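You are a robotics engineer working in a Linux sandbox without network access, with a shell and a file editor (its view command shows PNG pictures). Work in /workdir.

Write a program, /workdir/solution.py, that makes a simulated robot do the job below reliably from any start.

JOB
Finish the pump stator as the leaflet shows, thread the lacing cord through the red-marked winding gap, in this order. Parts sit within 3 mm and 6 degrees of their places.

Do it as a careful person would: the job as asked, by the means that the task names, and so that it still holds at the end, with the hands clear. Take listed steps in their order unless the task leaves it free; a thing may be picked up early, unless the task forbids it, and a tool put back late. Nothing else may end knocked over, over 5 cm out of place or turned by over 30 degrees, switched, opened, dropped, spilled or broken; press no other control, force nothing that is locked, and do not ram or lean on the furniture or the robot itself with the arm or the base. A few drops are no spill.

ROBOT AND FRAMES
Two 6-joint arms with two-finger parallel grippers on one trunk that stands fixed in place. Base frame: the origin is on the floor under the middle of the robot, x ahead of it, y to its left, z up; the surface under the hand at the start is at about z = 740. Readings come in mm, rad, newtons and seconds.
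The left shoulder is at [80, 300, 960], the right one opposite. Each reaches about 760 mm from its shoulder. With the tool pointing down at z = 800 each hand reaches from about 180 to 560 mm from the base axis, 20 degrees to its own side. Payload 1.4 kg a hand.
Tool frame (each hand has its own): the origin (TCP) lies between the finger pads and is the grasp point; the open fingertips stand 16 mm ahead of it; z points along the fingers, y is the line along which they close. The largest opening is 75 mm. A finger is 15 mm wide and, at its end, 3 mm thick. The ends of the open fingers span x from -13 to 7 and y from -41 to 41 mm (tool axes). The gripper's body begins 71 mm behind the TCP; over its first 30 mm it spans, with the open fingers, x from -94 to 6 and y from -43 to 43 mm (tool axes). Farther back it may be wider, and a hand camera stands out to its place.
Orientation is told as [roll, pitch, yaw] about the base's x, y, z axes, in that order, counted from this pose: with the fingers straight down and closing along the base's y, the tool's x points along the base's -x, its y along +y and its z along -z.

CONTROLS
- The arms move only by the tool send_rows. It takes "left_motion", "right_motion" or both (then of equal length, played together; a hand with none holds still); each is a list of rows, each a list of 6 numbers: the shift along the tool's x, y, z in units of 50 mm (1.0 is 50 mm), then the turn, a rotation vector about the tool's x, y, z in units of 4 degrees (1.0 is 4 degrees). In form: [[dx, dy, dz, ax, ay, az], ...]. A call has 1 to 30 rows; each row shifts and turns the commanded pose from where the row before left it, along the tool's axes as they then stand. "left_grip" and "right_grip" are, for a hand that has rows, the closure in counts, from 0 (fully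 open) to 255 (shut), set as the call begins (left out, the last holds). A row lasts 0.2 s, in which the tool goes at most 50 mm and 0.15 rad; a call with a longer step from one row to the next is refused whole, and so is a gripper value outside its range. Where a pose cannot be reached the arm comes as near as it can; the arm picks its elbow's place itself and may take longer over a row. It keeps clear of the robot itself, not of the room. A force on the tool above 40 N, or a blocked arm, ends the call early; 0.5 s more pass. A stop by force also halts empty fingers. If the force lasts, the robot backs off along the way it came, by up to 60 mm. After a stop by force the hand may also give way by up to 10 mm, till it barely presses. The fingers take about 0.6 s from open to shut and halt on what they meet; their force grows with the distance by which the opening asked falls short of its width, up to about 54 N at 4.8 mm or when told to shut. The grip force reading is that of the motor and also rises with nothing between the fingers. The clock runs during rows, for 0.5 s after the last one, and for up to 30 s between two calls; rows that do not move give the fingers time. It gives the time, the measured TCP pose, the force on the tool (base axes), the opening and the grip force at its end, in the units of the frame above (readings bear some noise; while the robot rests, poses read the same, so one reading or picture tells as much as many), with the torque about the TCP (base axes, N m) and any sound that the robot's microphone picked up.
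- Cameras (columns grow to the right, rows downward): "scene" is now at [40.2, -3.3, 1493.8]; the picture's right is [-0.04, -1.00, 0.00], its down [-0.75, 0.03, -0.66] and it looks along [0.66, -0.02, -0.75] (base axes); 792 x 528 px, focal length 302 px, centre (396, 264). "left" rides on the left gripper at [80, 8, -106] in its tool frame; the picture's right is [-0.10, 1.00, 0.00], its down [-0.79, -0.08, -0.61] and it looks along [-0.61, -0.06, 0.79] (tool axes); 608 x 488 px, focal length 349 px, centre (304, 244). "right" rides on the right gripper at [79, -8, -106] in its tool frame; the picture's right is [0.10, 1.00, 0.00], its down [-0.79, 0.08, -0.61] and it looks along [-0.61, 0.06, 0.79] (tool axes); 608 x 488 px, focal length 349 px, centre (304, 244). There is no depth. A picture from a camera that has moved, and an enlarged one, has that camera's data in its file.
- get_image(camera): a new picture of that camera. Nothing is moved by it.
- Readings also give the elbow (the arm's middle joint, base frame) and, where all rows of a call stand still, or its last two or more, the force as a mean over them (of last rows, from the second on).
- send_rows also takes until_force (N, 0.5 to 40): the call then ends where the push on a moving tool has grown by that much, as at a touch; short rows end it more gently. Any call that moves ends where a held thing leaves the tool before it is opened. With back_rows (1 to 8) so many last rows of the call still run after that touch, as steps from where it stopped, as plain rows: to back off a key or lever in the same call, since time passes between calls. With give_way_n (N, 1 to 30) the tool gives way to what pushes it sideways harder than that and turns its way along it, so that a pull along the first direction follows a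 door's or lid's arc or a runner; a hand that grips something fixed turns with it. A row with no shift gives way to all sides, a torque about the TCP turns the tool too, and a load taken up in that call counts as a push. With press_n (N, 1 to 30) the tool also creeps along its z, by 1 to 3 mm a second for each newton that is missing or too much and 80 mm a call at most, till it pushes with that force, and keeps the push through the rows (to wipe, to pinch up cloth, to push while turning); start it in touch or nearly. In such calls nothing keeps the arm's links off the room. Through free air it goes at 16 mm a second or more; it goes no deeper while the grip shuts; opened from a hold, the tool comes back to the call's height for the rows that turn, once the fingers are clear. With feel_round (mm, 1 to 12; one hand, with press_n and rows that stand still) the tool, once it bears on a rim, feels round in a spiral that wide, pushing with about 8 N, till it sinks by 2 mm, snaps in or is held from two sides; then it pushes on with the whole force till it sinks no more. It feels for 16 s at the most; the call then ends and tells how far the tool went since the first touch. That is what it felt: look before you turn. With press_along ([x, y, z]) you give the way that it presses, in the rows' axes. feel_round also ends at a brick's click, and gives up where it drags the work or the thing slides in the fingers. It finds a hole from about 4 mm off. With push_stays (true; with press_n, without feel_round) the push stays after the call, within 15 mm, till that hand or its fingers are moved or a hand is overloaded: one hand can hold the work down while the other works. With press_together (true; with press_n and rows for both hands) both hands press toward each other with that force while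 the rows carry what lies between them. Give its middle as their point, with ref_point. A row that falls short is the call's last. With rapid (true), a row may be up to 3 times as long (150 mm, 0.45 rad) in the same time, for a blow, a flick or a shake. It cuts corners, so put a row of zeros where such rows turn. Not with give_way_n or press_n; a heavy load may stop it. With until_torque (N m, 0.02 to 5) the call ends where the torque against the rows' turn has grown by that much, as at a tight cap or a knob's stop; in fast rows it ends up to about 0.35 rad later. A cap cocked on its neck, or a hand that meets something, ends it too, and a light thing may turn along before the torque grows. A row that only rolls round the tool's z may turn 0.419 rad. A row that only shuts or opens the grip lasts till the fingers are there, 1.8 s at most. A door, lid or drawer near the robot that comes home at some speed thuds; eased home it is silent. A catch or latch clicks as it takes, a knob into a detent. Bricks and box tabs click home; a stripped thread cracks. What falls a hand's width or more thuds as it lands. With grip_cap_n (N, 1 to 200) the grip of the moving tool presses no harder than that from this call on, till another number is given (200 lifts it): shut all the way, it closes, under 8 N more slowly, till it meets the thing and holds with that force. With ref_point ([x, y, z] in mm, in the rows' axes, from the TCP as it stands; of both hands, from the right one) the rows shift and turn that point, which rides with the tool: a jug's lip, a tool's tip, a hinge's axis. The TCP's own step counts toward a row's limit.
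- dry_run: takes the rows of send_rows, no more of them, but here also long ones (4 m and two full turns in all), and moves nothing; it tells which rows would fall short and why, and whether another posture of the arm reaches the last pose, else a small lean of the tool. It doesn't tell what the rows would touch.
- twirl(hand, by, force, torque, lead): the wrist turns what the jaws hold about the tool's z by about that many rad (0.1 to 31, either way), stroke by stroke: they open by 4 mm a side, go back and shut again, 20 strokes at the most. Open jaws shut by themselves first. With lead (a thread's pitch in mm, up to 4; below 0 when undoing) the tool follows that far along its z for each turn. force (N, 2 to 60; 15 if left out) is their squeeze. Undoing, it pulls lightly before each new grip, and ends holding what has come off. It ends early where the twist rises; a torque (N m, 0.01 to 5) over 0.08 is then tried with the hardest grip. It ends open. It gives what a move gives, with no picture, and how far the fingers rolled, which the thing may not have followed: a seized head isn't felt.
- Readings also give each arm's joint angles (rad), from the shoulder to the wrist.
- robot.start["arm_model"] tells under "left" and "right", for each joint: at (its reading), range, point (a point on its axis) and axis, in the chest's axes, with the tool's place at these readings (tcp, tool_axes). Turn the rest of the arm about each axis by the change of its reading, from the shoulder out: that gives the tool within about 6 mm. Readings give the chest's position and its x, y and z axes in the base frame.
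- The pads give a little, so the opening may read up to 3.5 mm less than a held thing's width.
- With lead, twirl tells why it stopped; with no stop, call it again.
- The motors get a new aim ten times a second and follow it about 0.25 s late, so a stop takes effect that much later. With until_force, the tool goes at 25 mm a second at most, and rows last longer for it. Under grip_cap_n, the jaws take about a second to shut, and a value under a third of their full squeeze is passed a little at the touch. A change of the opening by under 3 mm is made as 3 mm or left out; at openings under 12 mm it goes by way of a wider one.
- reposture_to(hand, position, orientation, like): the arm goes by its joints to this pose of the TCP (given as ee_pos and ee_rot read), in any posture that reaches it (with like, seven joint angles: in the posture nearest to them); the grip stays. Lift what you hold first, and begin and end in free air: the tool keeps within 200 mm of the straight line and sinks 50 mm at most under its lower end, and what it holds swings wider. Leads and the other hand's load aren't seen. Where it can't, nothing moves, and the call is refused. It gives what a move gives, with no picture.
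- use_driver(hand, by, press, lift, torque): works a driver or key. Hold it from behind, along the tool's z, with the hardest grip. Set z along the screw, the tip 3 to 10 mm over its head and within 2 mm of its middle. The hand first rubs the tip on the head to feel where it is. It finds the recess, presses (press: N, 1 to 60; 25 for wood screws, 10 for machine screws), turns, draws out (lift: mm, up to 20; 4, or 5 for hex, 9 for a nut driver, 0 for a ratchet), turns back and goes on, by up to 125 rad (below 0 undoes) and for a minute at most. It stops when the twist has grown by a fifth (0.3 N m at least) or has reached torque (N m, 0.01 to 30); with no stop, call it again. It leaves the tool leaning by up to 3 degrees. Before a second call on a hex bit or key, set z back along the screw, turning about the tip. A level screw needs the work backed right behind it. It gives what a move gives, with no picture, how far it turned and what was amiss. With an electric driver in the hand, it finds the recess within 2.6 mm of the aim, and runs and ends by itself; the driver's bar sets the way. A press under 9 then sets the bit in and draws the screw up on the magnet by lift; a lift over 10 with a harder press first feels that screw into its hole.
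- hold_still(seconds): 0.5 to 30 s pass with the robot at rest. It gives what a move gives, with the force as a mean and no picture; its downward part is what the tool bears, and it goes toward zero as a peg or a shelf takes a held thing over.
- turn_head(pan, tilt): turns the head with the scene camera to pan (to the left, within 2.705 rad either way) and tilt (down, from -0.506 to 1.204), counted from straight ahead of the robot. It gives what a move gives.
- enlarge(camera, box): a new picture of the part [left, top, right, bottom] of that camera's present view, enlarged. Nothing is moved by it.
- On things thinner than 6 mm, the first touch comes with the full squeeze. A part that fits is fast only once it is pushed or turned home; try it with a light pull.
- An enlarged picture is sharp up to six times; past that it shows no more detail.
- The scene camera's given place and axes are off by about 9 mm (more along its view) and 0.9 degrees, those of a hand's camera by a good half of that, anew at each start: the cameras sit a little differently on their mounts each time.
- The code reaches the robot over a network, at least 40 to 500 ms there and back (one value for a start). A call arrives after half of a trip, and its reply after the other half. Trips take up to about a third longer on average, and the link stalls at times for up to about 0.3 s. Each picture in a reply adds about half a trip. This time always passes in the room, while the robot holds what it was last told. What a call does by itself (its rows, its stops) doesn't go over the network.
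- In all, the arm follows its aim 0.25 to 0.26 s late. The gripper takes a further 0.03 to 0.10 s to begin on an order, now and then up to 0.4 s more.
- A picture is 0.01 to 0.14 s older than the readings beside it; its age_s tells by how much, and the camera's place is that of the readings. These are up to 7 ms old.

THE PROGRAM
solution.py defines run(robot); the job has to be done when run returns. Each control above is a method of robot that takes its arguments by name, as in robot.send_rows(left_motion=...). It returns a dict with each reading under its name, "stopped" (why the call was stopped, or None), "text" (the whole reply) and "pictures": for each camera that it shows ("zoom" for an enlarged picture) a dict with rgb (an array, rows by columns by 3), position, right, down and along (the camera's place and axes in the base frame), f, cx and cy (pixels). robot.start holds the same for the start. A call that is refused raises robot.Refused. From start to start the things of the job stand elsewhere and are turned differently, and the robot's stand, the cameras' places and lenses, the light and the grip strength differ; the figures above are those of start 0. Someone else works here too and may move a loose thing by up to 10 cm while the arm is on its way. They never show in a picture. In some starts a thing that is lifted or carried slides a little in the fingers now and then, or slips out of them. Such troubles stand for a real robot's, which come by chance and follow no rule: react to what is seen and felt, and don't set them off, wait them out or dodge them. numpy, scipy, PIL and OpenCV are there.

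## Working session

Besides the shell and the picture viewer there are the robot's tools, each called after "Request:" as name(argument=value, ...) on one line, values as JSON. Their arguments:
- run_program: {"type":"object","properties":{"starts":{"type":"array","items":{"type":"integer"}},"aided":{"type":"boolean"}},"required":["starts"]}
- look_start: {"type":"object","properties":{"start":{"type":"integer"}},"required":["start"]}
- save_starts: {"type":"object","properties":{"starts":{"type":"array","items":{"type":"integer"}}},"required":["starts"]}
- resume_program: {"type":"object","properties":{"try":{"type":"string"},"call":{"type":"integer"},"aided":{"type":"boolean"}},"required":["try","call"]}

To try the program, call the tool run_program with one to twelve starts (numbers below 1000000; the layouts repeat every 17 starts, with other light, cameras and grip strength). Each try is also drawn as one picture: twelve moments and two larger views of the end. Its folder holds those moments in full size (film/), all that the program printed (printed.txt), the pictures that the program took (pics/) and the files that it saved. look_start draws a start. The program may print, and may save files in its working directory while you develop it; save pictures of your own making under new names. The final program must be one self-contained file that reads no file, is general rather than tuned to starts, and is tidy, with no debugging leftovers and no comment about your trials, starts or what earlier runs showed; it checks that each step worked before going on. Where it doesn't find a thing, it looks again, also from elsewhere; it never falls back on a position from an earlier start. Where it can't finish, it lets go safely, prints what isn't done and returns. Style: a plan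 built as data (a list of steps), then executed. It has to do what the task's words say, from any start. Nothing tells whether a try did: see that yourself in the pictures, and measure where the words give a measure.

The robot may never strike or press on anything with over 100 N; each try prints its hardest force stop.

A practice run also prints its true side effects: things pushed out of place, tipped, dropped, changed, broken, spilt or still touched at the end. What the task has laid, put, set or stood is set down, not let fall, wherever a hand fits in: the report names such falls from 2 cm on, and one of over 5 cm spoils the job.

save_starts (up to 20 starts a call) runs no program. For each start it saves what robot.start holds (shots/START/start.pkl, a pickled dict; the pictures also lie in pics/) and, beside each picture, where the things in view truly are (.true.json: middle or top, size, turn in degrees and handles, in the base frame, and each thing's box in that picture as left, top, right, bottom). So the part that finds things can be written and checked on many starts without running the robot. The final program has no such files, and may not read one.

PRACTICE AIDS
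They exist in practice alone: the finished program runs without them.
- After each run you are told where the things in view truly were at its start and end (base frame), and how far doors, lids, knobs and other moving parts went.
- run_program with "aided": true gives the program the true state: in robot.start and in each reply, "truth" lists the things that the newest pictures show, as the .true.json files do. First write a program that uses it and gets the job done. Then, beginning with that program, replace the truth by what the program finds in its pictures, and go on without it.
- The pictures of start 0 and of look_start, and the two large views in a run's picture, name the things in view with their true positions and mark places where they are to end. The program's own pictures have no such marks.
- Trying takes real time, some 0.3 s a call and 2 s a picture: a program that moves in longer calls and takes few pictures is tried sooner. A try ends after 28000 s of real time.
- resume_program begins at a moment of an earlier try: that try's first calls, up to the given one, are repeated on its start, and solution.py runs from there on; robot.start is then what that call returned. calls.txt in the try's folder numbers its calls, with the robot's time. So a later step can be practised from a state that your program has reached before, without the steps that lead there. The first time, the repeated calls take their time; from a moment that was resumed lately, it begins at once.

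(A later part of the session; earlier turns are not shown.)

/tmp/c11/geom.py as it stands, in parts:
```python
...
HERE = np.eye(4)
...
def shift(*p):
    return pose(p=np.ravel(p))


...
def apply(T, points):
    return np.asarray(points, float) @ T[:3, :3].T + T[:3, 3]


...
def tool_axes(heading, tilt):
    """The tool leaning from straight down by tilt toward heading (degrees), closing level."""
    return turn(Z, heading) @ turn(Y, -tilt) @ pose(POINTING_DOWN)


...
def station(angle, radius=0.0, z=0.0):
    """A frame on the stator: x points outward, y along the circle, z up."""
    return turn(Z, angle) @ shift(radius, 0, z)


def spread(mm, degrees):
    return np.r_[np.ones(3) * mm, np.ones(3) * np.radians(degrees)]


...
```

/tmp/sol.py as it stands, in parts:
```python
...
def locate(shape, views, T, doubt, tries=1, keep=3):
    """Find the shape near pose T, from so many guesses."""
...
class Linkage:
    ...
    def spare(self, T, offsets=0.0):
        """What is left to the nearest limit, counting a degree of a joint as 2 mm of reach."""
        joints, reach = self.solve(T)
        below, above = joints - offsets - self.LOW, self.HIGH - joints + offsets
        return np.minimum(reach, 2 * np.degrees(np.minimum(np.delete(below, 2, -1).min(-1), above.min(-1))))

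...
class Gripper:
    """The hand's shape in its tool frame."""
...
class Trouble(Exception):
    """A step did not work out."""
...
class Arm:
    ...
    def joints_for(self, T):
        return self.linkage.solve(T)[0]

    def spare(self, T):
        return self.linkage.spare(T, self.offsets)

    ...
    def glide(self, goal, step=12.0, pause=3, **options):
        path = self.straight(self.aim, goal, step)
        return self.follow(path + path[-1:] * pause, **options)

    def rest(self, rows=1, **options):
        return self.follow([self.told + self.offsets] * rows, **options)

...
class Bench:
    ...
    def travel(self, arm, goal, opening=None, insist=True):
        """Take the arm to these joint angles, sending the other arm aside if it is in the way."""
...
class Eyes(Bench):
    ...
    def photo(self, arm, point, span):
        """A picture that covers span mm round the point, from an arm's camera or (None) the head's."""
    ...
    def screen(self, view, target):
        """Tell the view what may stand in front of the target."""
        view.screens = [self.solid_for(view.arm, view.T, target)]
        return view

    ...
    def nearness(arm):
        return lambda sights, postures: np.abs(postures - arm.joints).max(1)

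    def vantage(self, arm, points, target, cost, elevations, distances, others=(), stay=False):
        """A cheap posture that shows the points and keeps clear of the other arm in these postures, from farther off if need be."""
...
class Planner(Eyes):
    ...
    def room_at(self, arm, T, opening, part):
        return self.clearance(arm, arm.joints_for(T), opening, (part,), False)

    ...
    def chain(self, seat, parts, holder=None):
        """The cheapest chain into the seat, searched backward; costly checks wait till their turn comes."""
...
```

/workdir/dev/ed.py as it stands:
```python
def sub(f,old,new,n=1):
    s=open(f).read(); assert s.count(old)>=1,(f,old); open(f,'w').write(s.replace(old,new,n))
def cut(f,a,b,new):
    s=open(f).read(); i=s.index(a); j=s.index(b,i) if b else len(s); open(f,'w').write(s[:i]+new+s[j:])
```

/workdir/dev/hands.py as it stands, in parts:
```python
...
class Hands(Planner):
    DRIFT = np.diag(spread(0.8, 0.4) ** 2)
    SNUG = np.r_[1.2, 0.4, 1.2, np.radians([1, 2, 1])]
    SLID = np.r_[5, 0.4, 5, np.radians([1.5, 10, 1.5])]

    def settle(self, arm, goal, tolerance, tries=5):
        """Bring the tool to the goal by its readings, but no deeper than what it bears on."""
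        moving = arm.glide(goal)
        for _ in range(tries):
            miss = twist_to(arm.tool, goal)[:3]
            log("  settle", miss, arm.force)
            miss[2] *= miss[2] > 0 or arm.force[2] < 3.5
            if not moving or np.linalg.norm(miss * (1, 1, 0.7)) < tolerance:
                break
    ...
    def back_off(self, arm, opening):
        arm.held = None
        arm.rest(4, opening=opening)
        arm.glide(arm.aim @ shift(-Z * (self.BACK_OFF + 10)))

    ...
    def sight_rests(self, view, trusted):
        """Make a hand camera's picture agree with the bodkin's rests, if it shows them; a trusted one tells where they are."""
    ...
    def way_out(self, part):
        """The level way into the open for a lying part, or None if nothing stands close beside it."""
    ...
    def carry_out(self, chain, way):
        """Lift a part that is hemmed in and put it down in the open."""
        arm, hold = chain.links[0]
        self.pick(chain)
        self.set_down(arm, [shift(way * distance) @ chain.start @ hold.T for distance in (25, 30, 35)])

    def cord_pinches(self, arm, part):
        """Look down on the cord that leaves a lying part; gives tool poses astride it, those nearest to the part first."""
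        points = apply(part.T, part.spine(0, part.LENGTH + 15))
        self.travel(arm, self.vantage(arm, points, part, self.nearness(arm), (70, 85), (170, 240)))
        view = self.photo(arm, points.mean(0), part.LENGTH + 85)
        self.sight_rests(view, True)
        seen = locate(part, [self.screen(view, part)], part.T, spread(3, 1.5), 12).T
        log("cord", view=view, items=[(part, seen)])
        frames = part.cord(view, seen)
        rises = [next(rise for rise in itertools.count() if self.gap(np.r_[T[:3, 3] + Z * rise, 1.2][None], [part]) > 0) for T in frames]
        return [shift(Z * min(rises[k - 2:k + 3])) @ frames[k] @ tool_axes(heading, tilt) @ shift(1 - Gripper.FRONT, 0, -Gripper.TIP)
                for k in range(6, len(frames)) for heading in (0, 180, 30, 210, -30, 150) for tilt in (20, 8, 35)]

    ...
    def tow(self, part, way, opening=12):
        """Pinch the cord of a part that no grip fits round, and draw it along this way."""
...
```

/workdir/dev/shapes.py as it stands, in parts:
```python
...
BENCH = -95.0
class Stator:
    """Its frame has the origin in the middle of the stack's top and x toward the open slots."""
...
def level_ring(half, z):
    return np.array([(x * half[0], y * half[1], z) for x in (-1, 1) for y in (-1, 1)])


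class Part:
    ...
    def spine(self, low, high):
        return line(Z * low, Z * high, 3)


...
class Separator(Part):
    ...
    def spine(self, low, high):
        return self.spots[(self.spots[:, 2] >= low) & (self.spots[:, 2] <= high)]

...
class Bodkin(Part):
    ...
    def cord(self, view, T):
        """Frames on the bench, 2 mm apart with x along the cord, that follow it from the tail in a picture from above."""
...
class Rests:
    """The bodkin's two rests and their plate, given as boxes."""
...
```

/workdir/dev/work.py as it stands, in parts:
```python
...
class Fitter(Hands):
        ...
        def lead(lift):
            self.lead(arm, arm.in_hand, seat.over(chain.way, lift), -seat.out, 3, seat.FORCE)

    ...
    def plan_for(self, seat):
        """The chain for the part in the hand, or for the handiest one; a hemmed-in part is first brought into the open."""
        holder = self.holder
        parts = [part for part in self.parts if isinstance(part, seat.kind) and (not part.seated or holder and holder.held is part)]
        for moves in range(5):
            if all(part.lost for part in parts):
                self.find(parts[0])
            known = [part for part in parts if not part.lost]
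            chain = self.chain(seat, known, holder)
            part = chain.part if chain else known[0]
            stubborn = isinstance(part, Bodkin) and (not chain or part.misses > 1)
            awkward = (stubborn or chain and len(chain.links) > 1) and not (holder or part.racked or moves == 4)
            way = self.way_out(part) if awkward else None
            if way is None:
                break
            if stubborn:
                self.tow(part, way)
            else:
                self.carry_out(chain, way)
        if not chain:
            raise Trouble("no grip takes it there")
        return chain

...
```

View /tmp/s.png

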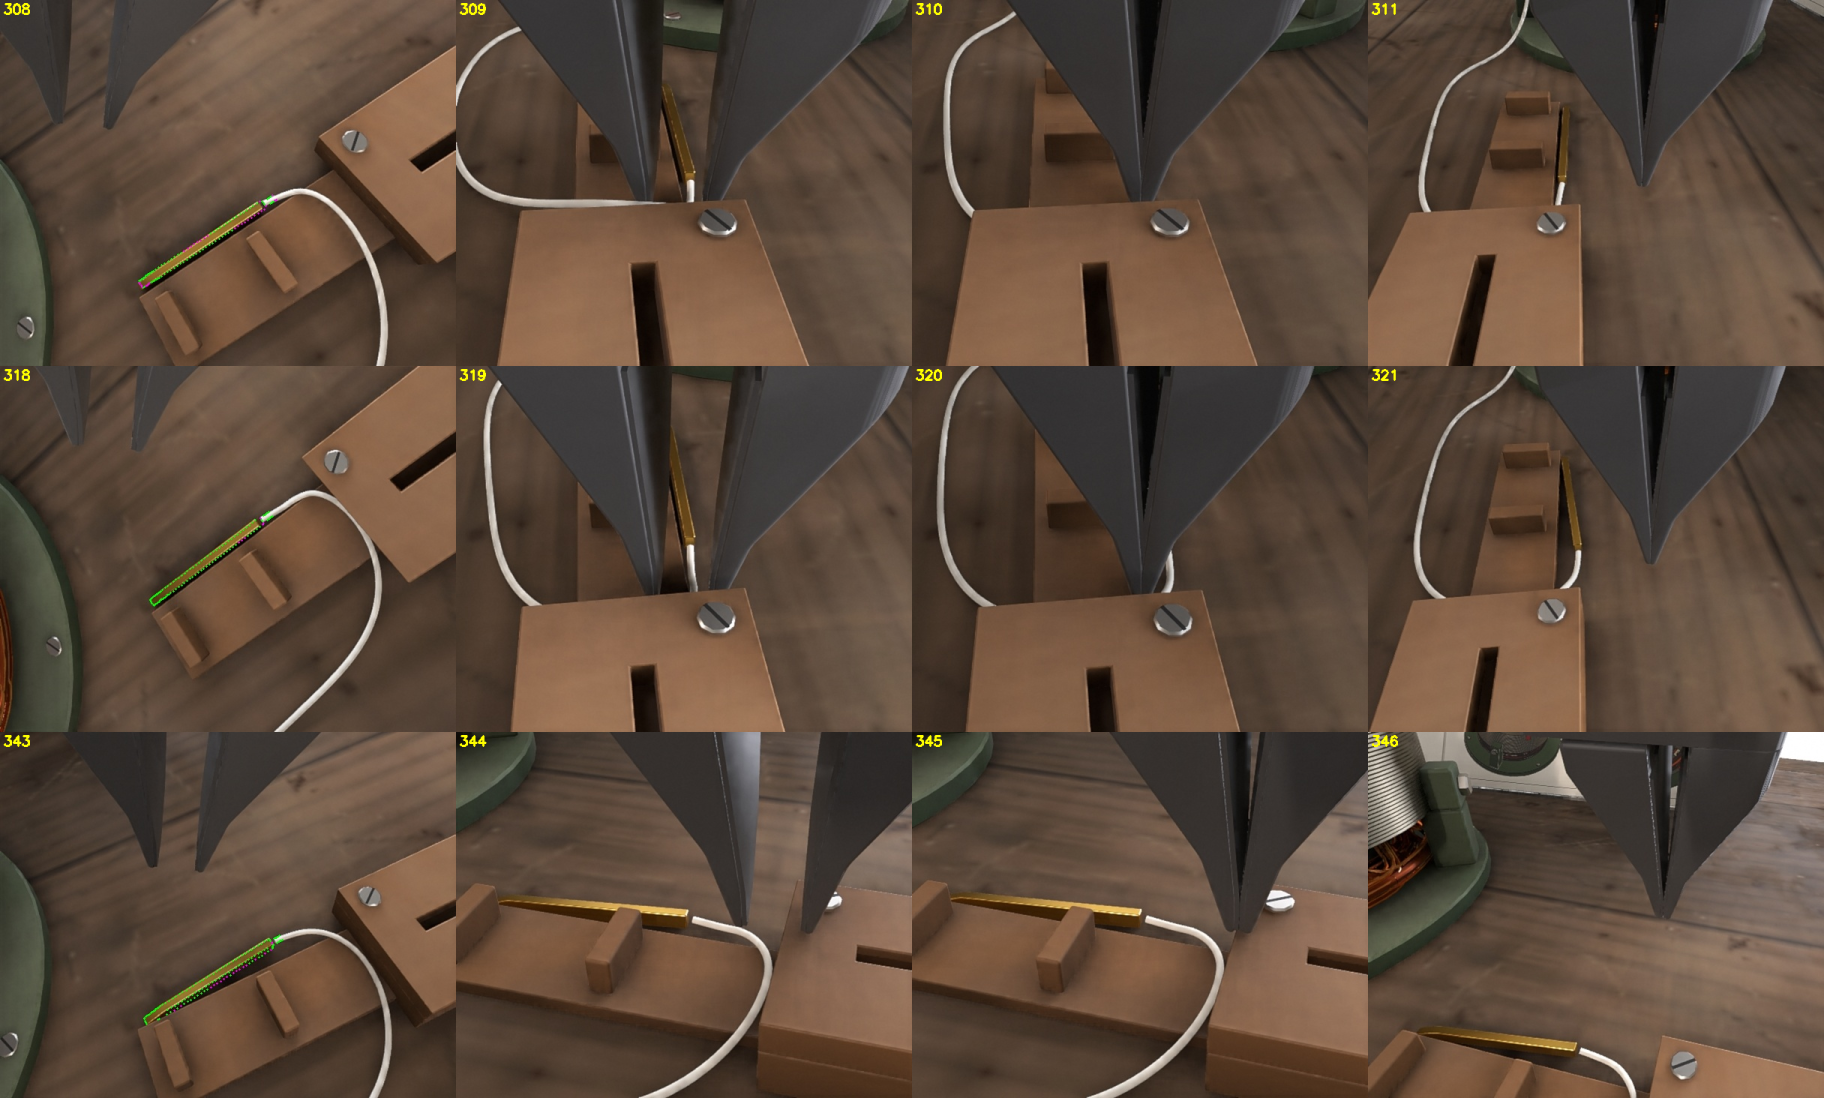

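```bash
cd /workdir/dev; grep -lE "def (sweep|rake|drag|shove|scrape|brush)" bak/*/*.py bak/*.py *.py | head; sed -n '/^class Bodkin/,/^class Rests/p' shapes.py; sed -n '/^class Rests/,/^class /p' shapes.py | head -30; grep -n "RACK" shapes.py eyes.py; grep -n "def tool_axes" -A6 *.py | head -10
```

```text
bak/c11/hands.py
bak/c12/hands.py
bak/c13/hands.py
bak/final_030.py
bak/final_031.py
class Bodkin(Part):
    """Its point leads; the cord leaves its other end and reaches CORD mm from the knot on the stator."""

    NAME, CUE, HALF, LENGTH, CORD = "lacing bodkin", YELLOW, (1.5, 2.5), 58.0, 270.0
    SHOWN, ROLLS, EYE = (0, 15), (0, 90), 54.0
    LOOKALIKES = [flip @ turn(Z, roll) for flip in (HERE, shift(Z * LENGTH) @ turn(X, 180)) for roll in range(0, 360, 90)]
    CORNERS = np.vstack([level_ring((1.35, 0.15), 0.4), level_ring((1.35, 2.3), 8), level_ring((1.35, 2.3), 57.9)])

    @classmethod
    def symmetries(cls):
        return [turn(Z, angle) for angle in cls.TURNS]

    def twins(self):
        return [self.T]

    @property
    def tail(self):
        return apply(self.T, Z * self.LENGTH)

    def edges(self, eye):
        rows = [contour(self.CORNERS, eye, self.CUE, (1.5, 0.6)), flanks(eye, np.zeros(3), 0.95, 60, 63, WHITE, 0.5)]
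        sight = unit(eye - self.middle)
        if (np.abs(sight[:2]) * self.HALF[::-1] > 0.55).all():
            crease = np.r_[np.sign(sight[:2]) * (1.35, 2.3), 0]
            rows.append(edge(crease + Z * 9, crease + Z * 56, crease, EITHER))
        if unit(eye - Z * self.EYE)[0] > 0.3:
            rows.append(moved(shift(self.HALF[0], 0, self.EYE) @ turn(Y, 90), arc(1.1, 0, (1, 0), (-0.8, -0.2, 0.6, 0), 0.35)))
        return np.vstack(rows)

    def favour(self, view, T):
        """The white cord tells its tail from its point."""
        fan = np.array([[(x * k, y * k, 32 + k) for k in range(6)] for x in (-0.5, 0, 0.5) for y in (-0.5, 0, 0.5)])
        tail, point = (sample(view.shades, view.project(apply(T, self.middle + fan * way))[0])[..., 2].mean(1).max() for way in (1, -1))
        return 0.3 * np.tanh(2 * (tail - point))

    def cord(self, view, T):
        """Frames on the bench, 2 mm apart with x along the cord, that follow it from the tail in a picture from above."""
        tail = view.at_height(view.project(apply(T, Z * self.LENGTH))[0], BENCH + 1.5)
        traces = [(0, [shift(tail) @ headed(unit(T[:3, 2] * (1, 1, 0))) @ shift(Y * aside)]) for aside in range(-3, 4)]
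        probes = [[(x, y, 0) for x in (0.5, 1.5, 2.5)] for y in (-2.5, -0.5, 0.5, 2.5)]
        for _ in range(20):
            bends = [(score - angle ** 2 / 1000, frames, frames[-1] @ turn(Z, angle))
                     for score, frames in traces for angle in range(-24, 25, 6)]
            blue = sample(view.shades, view.project([apply(bend, probes) for _, _, bend in bends])[0])[..., 2].mean(2)
            traces = [(score + across @ (-1, 1, 1, -1), frames + [bend @ shift(X * 2)])
                      for (score, frames, bend), across in zip(bends, blue)]
            traces = heapq.nlargest(30, traces, key=lambda trace: trace[0])
        return traces[0][1]


class Rests:
class Rests:
    """The bodkin's two rests and their plate, given as boxes."""

    def __init__(self, boxes):
        self.boxes = boxes

    def edges(self, eye):
        rows = []
        for (middle, half), (along, i, j) in itertools.product(self.boxes, ((X, Y, Z), (Y, X, Z), (Z, X, Y))):
            for one, other in itertools.product((i, -i), (j, -j) if along is Z else (j,)):
                corner, way = middle + (half - 0.2) * (one + other), along * (half - 1)
                if max((eye - corner) @ one, (eye - corner) @ other) > 0:
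                    rows.append(edge(corner - way, corner + way, one + other, EITHER, 1 + half[1] / 40))
        return np.vstack(rows)
shapes.py:138:    In its rack, which is RACK high, that end stands FOOT over the bench. SHOWN is the stretch that shows when it is in place.
shapes.py:184:    FOOT, RACK, SHOWN = 8.0, 28.0, (55, 62)
shapes.py:190:    FOOT, RACK, SHOWN, LOOKALIKES = 20.0, 20.0, (10, 45), (HERE,)
shapes.py:224:    FOOT, RACK, SHOWN = 12.0, 20.0, (20, 28)
shapes.py:228:    RACK_END = (((-1, 31, 10), (25, 7, 10)), ((-1, 82, 2), (14, 44, 2)), ((-1, 77, 7), (10, 3, 7)), ((-1, 117, 7), (10, 3, 7)))
eyes.py:205:                sightings[kind] += self.search(kind, view, [shift(0, 0, BENCH + kind.FOOT)], BENCH + kind.RACK, 24)
eyes.py:218:        self.racks = {family: [(np.r_[part.T[:2, 3], BENCH + part.RACK / 2], np.array([25, 28, part.RACK / 2]))
eyes.py:221:        self.racks[Separator] += [(first + middle + Z * BENCH, np.array(half)) for middle, half in Separator.RACK_END]
geom.py:72:def tool_axes(heading, tilt):
geom.py-73-    """The tool leaning from straight down by tilt toward heading (degrees), closing level."""
geom.py-74-    return turn(Z, heading) @ turn(Y, -tilt) @ pose(POINTING_DOWN)
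geom.py-75-
geom.py-76-
geom.py-77-def headed(way):
geom.py-78-    """A frame with x along this way and y level."""
```

```bash
cd /workdir/dev; grep -nE "def (sweep|rake|drag|shove|scrape|brush)" -A32 bak/c13/hands.py | cut -c1-170; grep -lE "swept|sweep|rake|drag|shove" ../runs/0*/log.txt | tr '\n' ' '; ls -d ../runs/03[2-9]* ../runs/04[01]* | sed 's/.*runs.//' | tr '\n' ' '
```

```text
304:    def sweep_out(self, part, way):
305-        """Set one finger down behind a part that no grip fits round, and draw it along this way."""
306-        options = []
307-        for side, tilt, along, height in itertools.product((-1, 1), (0, 15, 30, 45), range(-12, 13, 4), (1, 3, 5)):
308-            axes = headed(side * np.cross(way, Z)) @ tool_axes(0, tilt) @ shift(-Gripper.FRONT, 0, -Gripper.TIP)
309-            tool = shift(part.centre + part.T[:3, 2] * along + way * 7 + Z * height) @ axes
310-            for arm in self.arms:
311-                stroke = np.array([tool @ shift(-Z * self.BACK_OFF), tool, shift(way * 20) @ tool])
312-                spare = arm.spare(stroke).min()
313-                gap = min(self.room_at(arm, T, 24, part) for T in stroke) if spare > 6 else 0
314-                if gap > 0.5:
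315-                    options.append((scarce(spare, 45, 60) + scarce(gap, 3, 2) + abs(along) / 2 + tilt / 15, len(options), arm, tool))
316-        if not options:
317-            raise Trouble(f"no finger reaches the {part.NAME}")
318-        arm, tool = min(options)[2:]
319-        log("sweep", len(options), min(options)[0], arm.name, tool[:3, 2], tool[:3, 3] - part.centre)
320-        hold = Hold(inv(part.T) @ tool, 0, gape=24)
321-        self.close_in(arm, part, hold, spread(3.5, 2))
322-        start = part.T @ hold.T
323-        self.settle(arm, shift(Z * 6) @ start, 1.2)
324-        self.feel_for_crack(arm, start, way)
325-        log("swept from", view=self.photo(arm, part.centre, 100))
326-        self.lead(arm, HERE, shift(way * 20 + Z * 0.3) @ arm.tool, way, 2.5, 9)
327-        log("swept to", view=self.photo(arm, part.centre, 100))
328-        arm.glide(shift(Z * 45) @ arm.aim, 6)
329-        part.T, part.lost = shift(way * 10) @ part.T, True
../runs/023_start33/log.txt ../runs/032_start169/log.txt ../runs/033_start169/log.txt ../runs/033_start186/log.txt ../runs/033_start203/log.txt ../runs/033_start220/log.txt ../runs/034_start169/log.txt ../runs/034_start186/log.txt ../runs/034_start203/log.txt ../runs/034_start220/log.txt ../runs/034_start237/log.txt ../runs/035_start169/log.txt ../runs/035_start186/log.txt ../runs/035_start220/log.txt ../runs/035_start237/log.txt ../runs/036_start169/log.txt ../runs/036_start203/log.txt ../runs/036_start220/log.txt ../runs/036_start254/log.txt ../runs/037_start169/log.txt 032_start161 032_start162 032_start163 032_start164 032_start165 032_start166 032_start167 032_start168 032_start169 032_start170 032_start171 032_start172 033_start169 033_start186 033_start203 033_start220 034_start169 034_start186 034_start203 034_start220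 034_start237 035_start169 035_start186 035_start220 035_start237 036_start169 036_start203 036_start220 036_start254 037_start169 038_start169 039_start169 040_start169 040_start186 040_start203 040_start220 040_start237 040_start254 041_start169 041_start186 041_start203 041_start220 
```

```bash
cd /workdir/dev; grep -nE "def feel_for_crack" -A18 bak/c13/hands.py | cut -c1-170; cd ../runs; for r in 03[3-9]_* 04[01]_*; do echo "$r: $(grep -cE ' sweep | tow ' $r/log.txt) $(grep 'TRUTH lacing' $r/log.txt | head -5| sed 's/.*bodkin//; s/  */ /g' | tr -d '\n')"; done; awk '/ tow 8/,/towed/' 052_start305/log.txt | head -30 | cut -c1-140
```

```text
286:    def feel_for_crack(self, arm, start, way):
287-        """Tap a fingertip on from this tool pose till it sinks into a crack, and leave it bearing lightly where it got deepest."""
288-        def tap(pressing):
289-            arm.glide(shift(Z * 24) @ pressing, pause=0)
290-            arm.glide(pressing, 5, 1)
291-            log("  tap", 0.0, twist_to(start, arm.tool)[:3], arm.force)
292-            return arm.tool[2, 3], pressing
293-
294-        taps = [tap(shift(arm.lag * (1, 1, 0) - Z * 20) @ start)]
295-        for ahead in np.arange(0.5, 9, 0.5):
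296-            taps.append(tap(shift(twist_to(arm.tool, shift(way * ahead) @ start)[:3] * (0.7, 0.7, 0)) @ arm.aim))
297-            if abs(taps[-1][0] - taps[0][0]) > 2:
298-                break
299-        deepest = min(taps, key=lambda each: each[0])
300-        if deepest is not taps[-1]:
301-            tap(deepest[1])
302-        arm.glide(shift(-Z * (3 + arm.lag[2])) @ arm.aim)
303-
304-    def sweep_out(self, part, way):
033_start169: 10  [ -52. -151. -93.] t90 y-90  [ -35. -152. -93.] t90 y-101  [ -35. -152. -93.] t90 y-101 
033_start186: 26  [ -52. -151. -93.] t90 y-90  [ -52. -151. -93.] t90 y-90  [ -48. -151. -94.] t180 y-91  [ -42. -151. -94.] t180 y-96  [ -42. -151. -94.] t180 y-96 
033_start203: 20  [ -52. -151. -93.] t90 y-90  [ -52. -151. -93.] t90 y-90  [ -36. -151. -93.] t90 y-100  [ -36. -151. -93.] t90 y-100 
033_start220: 13  [ -52. -151. -93.] t90 y-90  [ -34. -151. -93.] t90 y-96  [ -34. -151. -93.] t90 y-96 
034_start169: 2  [ -52. -151. -93.] t90 y-90  [ -52. -151. -93.] t90 y-90  [ -30. -153. -93.] t90 y-111  [ -30. -153. -93.] t90 y-111 
034_start186: 2  [ -52. -151. -93.] t90 y-90  [ -48. -151. -94.] t180 y-90  [ -30. -152. -94.] t180 y-100  [ -30. -152. -94.] t180 y-100 
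034_start203: 2  [ -52. -151. -93.] t90 y-90  [ -45. -151. -93.] t90 y-93  [ -40. -151. -93.] t90 y-97  [ -40. -151. -93.] t90 y-97 
034_start220: 3  [ -52. -151. -93.] t90 y-90  [ -47. -151. -94.] t180 y-91  [ -47. -151. -94.] t180 y-91  [ -45. -151. -94.] t180 y-91  [ -45. -151. -94.] t180 y-91 
034_start237: 3  [ -52. -151. -93.] t90 y-90  [ -52. -151. -93.] t90 y-90  [ -43. -151. -93.] t90 y-93  [ -43. -151. -93.] t90 y-94  [ -43. -151. -93.] t90 y-94 
035_start169: 3  [ -52. -151. -93.] t90 y-90  [ -52. -151. -93.] t90 y-90  [ -52. -151. -93.] t90 y-90  [ -53. -151. -93.] t90 y-90  [ -53. -151. -93.] t90 y-90 
035_start186: 1  [ -52. -151. -93.] t90 y-90  [ -32. -151. -93.] t90 y-91  [ -32. -151. -93.] t90 y-91 
035_start220: 3  [ -52. -151. -93.] t90 y-90  [ -52. -151. -93.] t90 y-90  [ -44. -151. -93.] t90 y-89  [ -41. -151. -93.] t90 y-88  [ -41. -151. -93.] t90 y-88 
035_start237: 1  [ -52. -151. -93.] t90 y-90  [ -33. -152. -93.] t90 y-101  [ -33. -152. -93.] t90 y-101 
036_start169: 3  [ -52. -151. -93.] t90 y-90  [ -54. -151. -94.] t180 y-90  [ -54. -151. -94.] t180 y-90  [ -54. -151. -94.] t180 y-90  [ -54. -151. -94.] t180 y-90 
036_start203: 1  [ -52. -151. -93.] t90 y-90  [ -30. -153. -93.] t90 y-110  [ -30. -153. -93.] t90 y-110 
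036_start220: 2  [ -52. -151. -93.] t90 y-90  [ -45. -150. -94.] t180 y-91  [ -28. -151. -94.] t180 y-91  [ -28. -151. -94.] t180 y-91 
036_start254: 1  [ -52. -151. -93.] t90 y-90  [ -33. -151. -93.] t90 y-101  [ -33. -151. -93.] t90 y-101 
037_start169: 0  [ -54. -151. -94.] t180 y-90  [ -54. -151. -94.] t180 y-90  [ -54. -151. -94.] t180 y-90  [ -54. -151. -94.] t180 y-90 
038_start169: 0  [ -54. -151. -94.] t180 y-90  [ -54. -151. -94.] t180 y-90 
039_start169: 1  [ -54. -151. -94.] t180 y-90  [ -46. -152. -94.] t180 y-103  [ -46. -152. -94.] t180 y-103 
040_start169: 0  [ -52. -151. -93.] t90 y-90 
040_start186: 0  [ -52. -151. -93.] t90 y-90 
040_start203: 0  [ -52. -151. -93.] t90 y-90 
040_start220: 0  [ -52. -151. -93.] t90 y-90 
040_start237: 0  [ -52. -151. -93.] t90 y-90 
040_start254: 0  [ -52. -151. -93.] t90 y-90 
041_start169: 1  [ -52. -151. -93.] t90 y-90  [ -43. -151. -92.] t90 y-110  [ -9. -163. -93.] t90 y-111 
041_start186: 0  [ -52. -151. -93.] t90 y-90 
041_start203: 2  [ -52. -151. -93.] t90 y-90  [ -53. -149. -93.] t90 y-90  [ -38. -156. -93.] t90 y-57 
041_start220: 1  [ -52. -151. -93.] t90 y-90  [ -36. -156. -93.] t90 y-55 
 1592 c583 t1017 tow 8 [32.75  0.07 -0.  ] right [ 0.07  0.33 -0.94] [ -59.05 -196.62  -89.5 ] 
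 1593 c583 t1017 route [0, 1] 1.46 11.82 25 
 1597 c585 t1026   settle [-0.6  -0.48 -1.72] [0.33 0.06 0.87] 
 1597 c585 t1026   lead 15.72 [-0.6  -0.48  0.  ] lag [-0.6  -0.48 -1.72] [0.33 0.06 0.87] 
 1598 c586 t1027   lead 12.63 [0.98 0.36 0.  ] lag [ 0.62  0.07 -1.13] [-1.14 -0.44  0.59] 
 1599 c587 t1028   lead 9.44 [ 1.09 -0.56  0.  ] lag [ 1.32 -0.63 -0.44] [-1.02 -0.92  0.75] 
 1600 c588 t1029   lead 6.93 [ 0.69 -0.26  0.  ] lag [ 1.57 -0.67 -0.43] [-0.41 -0.75  0.26] 
 1601 c589 t1030   lead 6.14 [ 0.69 -0.36  0.  ] lag [ 1.98 -0.93 -2.14] [-3.83 -2.34  2.68] 
 1603 c590 t1031   lead 6.32 [-0.12  0.23  0.  ] lag [ 1.59 -0.55 -4.82] [-2.45 -1.24  3.39] 
 1604 c591 t1033   lead 6.10 [ 0.08 -0.17  0.  ] lag [ 1.71 -0.82 -7.1 ] [-2.23 -1.77  4.42] 
 1604 c592 t1033 astride [ov309]
 1610 c594 t1035 pinched 0.00 [ov310]
 1615 c597 t1040 towed 0.00 [ov311]
 1783 c609 t1106 tow 8 [36.5 -0.6  0. ] right [ 0.03  0.14 -0.99] [ -58.68 -202.31  -89.5 ] 
 1786 c609 t1106 route [0, 1] 1.36 10.50 25 
 1790 c611 t1116   settle [-0.09 -1.39 -0.91] [1.94 1.17 0.38] 
 1790 c611 t1116   lead 14.91 [-0.09 -1.39  0.  ] lag [-0.09 -1.39 -0.91] [1.94 1.17 0.38] 
 1791 c612 t1117   lead 13.22 [ 0.09 -0.17  0.  ] lag [ 0.04 -1.   -1.72] [ 0.15 -0.22  0.49] 
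 1792 c613 t1118   lead 10.72 [ 0.4  -0.26  0.  ] lag [ 0.4  -1.2  -1.72] [0.04 0.02 0.3 ] 
 1793 c614 t1119   lead 8.53 [-0.21 -0.06  0.  ] lag [ 0.03 -1.15 -2.03] [-1.73 -0.6   0.71] 
 1794 c615 t1120   lead 6.74 [-0.1  -0.27  0.  ] lag [ 0.01 -1.4  -2.74] [0.93 0.6  2.37] 
 1794 c616 t1121   lead 6.64 [-0.   -0.47  0.  ] lag [ 0.05 -1.76 -5.14] [0.41 0.04 2.9 ] 
 1795 c617 t1123   lead 6.54 [-0.   -0.37  0.  ] lag [ 0.05 -1.94 -7.54] [-1.59 -0.91  3.75] 
 1796 c618 t1123 astride [ov319]
 1799 c620 t1124 pinched 0.00 [ov320]
 1804 c623 t1130 towed 0.00 [ov321]
 2027 c643 t1242 tow 8 [79.67  9.35 -0.  ] left [ 0.57  0.06 -0.82] [ -71.32 -212.33  -73.5 ] 
 2028 c643 t1242 route [0, 1] 1.57 14 25 
 2031 c645 t1249   settle [ 1.34  3.2  -3.98] [-0.82  1.15  0.84] 
 2032 c646 t1250   settle [ 0.75  1.21 -0.67] [-0.35 -0.4   0.78] 
```

```bash
cd /workdir/dev; grep -n "KNOT\|^BENCH" shapes.py geom.py | head -4; grep -n "def level_ring" -A3 *.py | head -5; ./py - <<'E'
from ed import *
cut('hands.py','    def cord_pinches(self','', '''    def floor(self, points):
        """The height of the lowest among the tops that lie under these points."""
        tops = [np.where((np.abs(points - middle) < half)[:, :2].all(1), middle[2] + half[2], BENCH) for middle, half in self.boxes]
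        return np.max(tops, 0).min()

    def cord_pinches(self, arm, part):
        """Look down on the cord that leaves a lying part; gives tool poses astride it, each with the length that would hang from it."""
        points = apply(part.T, part.spine(0, part.LENGTH + 15))
        self.travel(arm, self.vantage(arm, points, part, self.nearness(arm), (74, 86), (170, 240)))
        view = self.photo(arm, points.mean(0), part.LENGTH + 100)
        self.sight_rests(view, True)
        seen = locate(part, [self.screen(view, part)], part.T, spread(3, 1.5), 12).T
        frames = [shift(Z * (self.floor(apply(T, level_ring((7, 6), 0))) - BENCH)) @ T for T in part.cord(view, seen)]
        log("cord", view=view, items=[(part, seen)] + [(Rests([(np.zeros(3), np.ones(3) * 1.1)]), T) for T in frames[::3]])
        return [(frames[k] @ tool_axes(heading, tilt) @ shift(1 - Gripper.FRONT, 0, -Gripper.TIP), part.LENGTH + 2 * k)
                for k in range(self.chance.integers(6, 14), len(frames)) for heading in (0, 180, 20, 200, -20, 160) for tilt in (8, 20, 35)]

    def hoisting(self, part):
        """An arm, its opening, and the poses of its tool that go astride the part's cord, lift it, and trail it down in the open."""
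        nearest = self.nearest(part.centre)
        for arm in (nearest, nearest.partner):
            for opening, (tool, hang) in itertools.product((24, 18, 12), self.cord_pinches(arm, part)):
                tip, high = apply(tool, Z * Gripper.TIP), Z * (hang + 20)
                stops = [tip + Z * 45, tip, tip + Z * 20, part.centre + high, self.LANDING + high, self.LANDING - Y * (hang - 10) + Z * 12]
                stroke = np.array([shift(stop - tip) @ tool for stop in stops])
                if arm.spare(stroke).min() > 12 and all(self.room_at(arm, T, 1.4 * opening, part) > 0.5 for T in stroke):
                    log("tow", opening, hang, arm.name, tool[:3, 2], tool[:3, 1], tip)
                    return arm, opening, stroke
        raise Trouble(f"no finger reaches the {part.NAME}")

    def hoist(self, part):
        """Pinch the cord of a part that no grip fits round, and carry the part into the open by it."""
        part.misses = 0
        arm, opening, (above, astride, *onward) = self.hoisting(part)
        self.travel(arm, arm.joints_for(above), opening)
        self.settle(arm, shift(Z * 25) @ astride, 2)
        self.lead(arm, HERE, shift(-Z * 8) @ astride, -Z, 4)
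        log("astride", view=self.photo(arm, arm.tool[:3, 3], 140))
        arm.rest(5, opening=0, grip_cap_n=20)
        log("pinched", arm.opening, view=self.photo(arm, arm.tool[:3, 3], 140))
        part.T, part.lost = shift(self.LANDING - Y * part.LENGTH / 2 - part.centre) @ part.T, True
        for tool in onward:
            if not arm.glide(tool, 5):
                break
            log("towed", arm.opening, view=self.photo(arm, arm.tool[:3, 3] - Z * 40, 240))
        self.back_off(arm, opening)
''')
sub('hands.py','''    SLID = np.r_[5, 0.4, 5, np.radians([1.5, 10, 1.5])]
''','''    SLID = np.r_[5, 0.4, 5, np.radians([1.5, 10, 1.5])]
    LANDING = station(Stator.GAP - 20, 165, BENCH)[:3, 3]
''')
sub('shapes.py','for _ in range(20):\n            bends','for _ in range(27):\n            bends')
sub('work.py','''            stubborn = isinstance(part, Bodkin) and (not chain or part.misses > 1)
            awkward = (stubborn or chain and len(chain.links) > 1) and not (holder or part.racked or moves == 4)
            way = self.way_out(part) if awkward else None
            if way is None:
                break
            if stubborn:
                self.tow(part, way)
            else:
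                self.carry_out(chain, way)
''','''            lying = not (holder or part.racked or moves == 4)
            if lying and isinstance(part, Bodkin) and (not chain or part.misses > 1):
                self.hoist(part)
            elif lying and chain and len(chain.links) > 1 and self.way_out(part) is not None:
                self.carry_out(chain, self.way_out(part))
            else:
                break
''')
E
echo '{"all":{"limit":9000,"light":1,"skip":[5,6,7,8,9,10,11,12,13,14,15,16]}}' > drive.json
```

```text
shapes.py:5:BENCH = -95.0
shapes.py:21:    GAP, KNOT = -135.0, (-63.0, -33.0, 24.0)
shapes.py:131:def level_ring(half, z):
shapes.py-132-    return np.array([(x * half[0], y * half[1], z) for x in (-1, 1) for y in (-1, 1)])
shapes.py-133-
shapes.py-134-
```

Request:
run_program(starts=[305,203,169], aided=true)

```text
start 305: the program ran to its end; ended at 551 s after 234 calls; force stops 0; side effects: none; picture: runs/053_start305/film.png
truly, at the start (base frame, mm): slot wedge middle [446.0, 465.0, 779.0], turned -90.0 degrees; slot wedge middle [446.0, 429.0, 779.0], turned -90.0 degrees; slot wedge middle [446.0, 393.0, 779.0], turned -90.0 degrees; slot wedge middle [446.0, 357.0, 779.0], turned -90.0 degrees; slot wedge middle [446.0, 321.0, 779.0], turned -90.0 degrees; slot wedge middle [446.0, 285.0, 779.0], turned -90.0 degrees; phase separator middle [425.0, -100.0, 766.0], turned -90.0 degrees; phase separator middle [425.0, -148.0, 766.0], turned -90.0 degrees; phase separator middle [425.0, -196.0, 766.0], turned -90.0 degrees; red lead sleeve middle [425.0, -282.0, 782.0], turned -90.0 degrees; yellow lead sleeve middle [425.0, -319.0, 782.0], turned -90.0 degrees; blue lead sleeve middle [425.0, -245.0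, 782.0], turned -90.0 degrees; lacing cord middle [406.0, 47.0, 772.0]; red-marked winding gap top [454.0, 104.0, 843.0], turned -45.0 degrees; lacing bodkin middle [443.0, -6.0, 742.0], turned -90.0 degrees; blue patch lead middle [500.0, 649.0, 743.0]
truly, at the end (base frame, mm): slot wedge middle [446.0, 465.0, 779.0], turned -90.0 degrees; slot wedge middle [446.0, 429.0, 779.0], turned -90.0 degrees; slot wedge middle [446.0, 393.0, 779.0], turned -90.0 degrees; slot wedge middle [446.0, 357.0, 779.0], turned -90.0 degrees; slot wedge middle [446.0, 321.0, 779.0], turned -90.0 degrees; slot wedge middle [446.0, 285.0, 779.0], turned -90.0 degrees; phase separator middle [425.0, -100.0, 766.0], turned -90.0 degrees; phase separator middle [425.0, -148.0, 766.0], turned -90.0 degrees; phase separator middle [425.0, -196.0, 766.0], turned -90.0 degrees; red lead sleeve middle [425.0, -282.0, 782.0], turned -90.0 degrees; yellow lead sleeve middle [425.0, -319.0, 782.0], turned -90.0 degrees; blue lead sleeve middle [425.0, -245.0, 782.0], turned -90.0 degrees; lacing cord middle [419.0, 129.0, 823.0]; red-marked winding gap top [454.0, 104.0, 843.0], turned -45.0 degrees; yellow patch lead middle [400.0, 649.0, 743.0]; lacing bodkin middle [388.0, 214.0, 741.0], turned -134.0 degrees

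start 203: the program ran to its end; ended at 499 s after 202 calls; force stops 0; side effects: none; picture: runs/053_start203/film.png
truly, at the start (base frame, mm): slot wedge middle [446.0, 465.0, 779.0], turned -90.0 degrees; slot wedge middle [446.0, 429.0, 779.0], turned -90.0 degrees; slot wedge middle [446.0, 393.0, 779.0], turned -90.0 degrees; slot wedge middle [446.0, 357.0, 779.0], turned -90.0 degrees; slot wedge middle [446.0, 321.0, 779.0], turned -90.0 degrees; slot wedge middle [446.0, 285.0, 779.0], turned -90.0 degrees; phase separator middle [425.0, -100.0, 766.0], turned -90.0 degrees; phase separator middle [425.0, -148.0, 766.0], turned -90.0 degrees; phase separator middle [425.0, -196.0, 766.0], turned -90.0 degrees; red lead sleeve middle [425.0, -282.0, 782.0], turned -90.0 degrees; yellow lead sleeve middle [425.0, -319.0, 782.0], turned -90.0 degrees; blue lead sleeve middle [425.0, -245.0, 782.0], turned -90.0 degrees; lacing cord middle [406.0, 47.0, 772.0]; red-marked winding gap top [454.0, 104.0, 843.0], turned -45.0 degrees; lacing bodkin middle [443.0, -6.0, 742.0], turned -90.0 degrees; pump stator leaflet middle [758.0, 133.0, 873.0], turned -85.0 degrees
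truly, at the end (base frame, mm): slot wedge middle [446.0, 465.0, 779.0], turned -90.0 degrees; slot wedge middle [446.0, 429.0, 779.0], turned -90.0 degrees; slot wedge middle [446.0, 393.0, 779.0], turned -90.0 degrees; slot wedge middle [446.0, 357.0, 779.0], turned -90.0 degrees; slot wedge middle [446.0, 321.0, 779.0], turned -90.0 degrees; slot wedge middle [446.0, 285.0, 779.0], turned -90.0 degrees; phase separator middle [425.0, -100.0, 766.0], turned -90.0 degrees; phase separator middle [425.0, -148.0, 766.0], turned -90.0 degrees; phase separator middle [425.0, -196.0, 766.0], turned -90.0 degrees; red lead sleeve middle [425.0, -282.0, 782.0], turned -90.0 degrees; yellow lead sleeve middle [425.0, -319.0, 782.0], turned -90.0 degrees; blue lead sleeve middle [425.0, -245.0, 782.0], turned -90.0 degrees; lacing cord middle [416.0, 129.0, 823.0]; red-marked winding gap top [454.0, 104.0, 843.0], turned -45.0 degrees; yellow patch lead middle [400.0, 649.0, 743.0]; lacing bodkin middle [383.0, 215.0, 742.0], turned -133.0 degrees

start 169: the program ran to its end; ended at 508 s after 206 calls; force stops 0; side effects: none; picture: runs/053_start169/film.png
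truly, at the start (base frame, mm): slot wedge middle [446.0, 465.0, 779.0], turned -90.0 degrees; slot wedge middle [446.0, 429.0, 779.0], turned -90.0 degrees; slot wedge middle [446.0, 393.0, 779.0], turned -90.0 degrees; slot wedge middle [446.0, 357.0, 779.0], turned -90.0 degrees; slot wedge middle [446.0, 321.0, 779.0], turned -90.0 degrees; slot wedge middle [446.0, 285.0, 779.0], turned -90.0 degrees; phase separator middle [425.0, -100.0, 766.0], turned -90.0 degrees; phase separator middle [425.0, -148.0, 766.0], turned -90.0 degrees; phase separator middle [425.0, -196.0, 766.0], turned -90.0 degrees; red lead sleeve middle [425.0, -282.0, 782.0], turned -90.0 degrees; yellow lead sleeve middle [425.0, -319.0, 782.0], turned -90.0 degrees; blue lead sleeve middle [425.0, -245.0, 782.0], turned -90.0 degrees; lacing cord middle [406.0, 47.0, 772.0]; red-marked winding gap top [454.0, 104.0, 843.0], turned -45.0 degrees; lacing bodkin middle [443.0, -6.0, 742.0], turned -90.0 degrees; yellow patch lead middle [400.0, 649.0, 743.0]
truly, at the end (base frame, mm): slot wedge middle [446.0, 465.0, 779.0], turned -90.0 degrees; slot wedge middle [446.0, 429.0, 779.0], turned -90.0 degrees; slot wedge middle [446.0, 393.0, 779.0], turned -90.0 degrees; slot wedge middle [446.0, 357.0, 779.0], turned -90.0 degrees; slot wedge middle [446.0, 321.0, 779.0], turned -90.0 degrees; slot wedge middle [446.0, 285.0, 779.0], turned -90.0 degrees; phase separator middle [425.0, -100.0, 766.0], turned -90.0 degrees; phase separator middle [425.0, -148.0, 766.0], turned -90.0 degrees; phase separator middle [425.0, -196.0, 766.0], turned -90.0 degrees; red lead sleeve middle [425.0, -282.0, 782.0], turned -90.0 degrees; yellow lead sleeve middle [425.0, -319.0, 782.0], turned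 -90.0 degrees; blue lead sleeve middle [425.0, -245.0, 782.0], turned -90.0 degrees; lacing cord middle [417.0, 130.0, 823.0]; red-marked winding gap top [454.0, 104.0, 843.0], turned -45.0 degrees; yellow patch lead middle [400.0, 649.0, 743.0]; lacing bodkin middle [387.0, 215.0, 742.0], turned -134.0 degrees
```

```bash
cd /workdir; ls runs | tail -20; cat dev/drive.json; for r in runs/053_*; do echo == $r; grep -E "tow|astride|pinched|towed|TROUBLE|hoist" $r/log.txt | cut -c1-200 | head -30; done
```

```text
050_start218
050_start219
051_start10
051_start2
051_start7
052_start213
052_start216
052_start222
052_start224
052_start227
052_start228
052_start236
052_start245
052_start262
052_start305
052_start322
052_start339
053_start169
053_start203
053_start305
{"all":{"limit":9000,"light":1,"skip":[5,6,7,8,9,10,11,12,13,14,15,16]}}
== runs/053_start169
  203 c41 t156 tow 12 110.00 right [ 0.57 -0.04 -0.82] [0.06 1.   0.  ] [ -88.39 -194.45  -90.06] 
  215 c53 t176 astride [ov19]
  219 c55 t179 pinched 0.00 [ov20]
  223 c57 t181 towed 0.00 [ov21]
  233 c59 t188 towed 0.00 [ov22]
  243 c61 t194 towed 0.00 [ov23]
  256 c64 t202 towed 0.00 [ov24]
  549 c170 t439 astride [ 1.96  2.23 -3.36  0.25 -0.39  0.08] [5.88 5.43 0.01] [ov77]
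== runs/053_start203
  193 c40 t156 tow 12 108.00 right [ 0.57 -0.04 -0.82] [0.07 1.   0.  ] [ -85.71 -193.68  -90.06] 
  206 c51 t178 astride [ov19]
  210 c53 t180 pinched 0.00 [ov20]
  216 c55 t184 towed 0.00 [ov21]
  225 c57 t190 towed 0.00 [ov22]
  236 c59 t197 towed 0.00 [ov23]
  250 c62 t206 towed 0.00 [ov24]
  504 c165 t422 astride [ 2.18  2.7  -3.37  0.27 -0.52 -0.07] [ 5.04  4.63 -0.11] [ov66]
== runs/053_start305
  195 c41 t151 tow 12 110.00 right [ 0.57 -0.04 -0.82] [0.07 1.   0.  ] [ -88.54 -193.66  -90.06] 
  210 c53 t174 astride [ov19]
  214 c55 t176 pinched 0.00 [ov20]
  218 c57 t179 towed 0.00 [ov21]
  228 c59 t185 towed 0.00 [ov22]
  237 c61 t191 towed 0.00 [ov23]
  250 c64 t199 towed 0.00 [ov24]
  630 c196 t474 astride [ 1.18  1.46 -1.83 -0.22 -0.24 -0.11] [4.75 4.43 0.07] [ov88]
```

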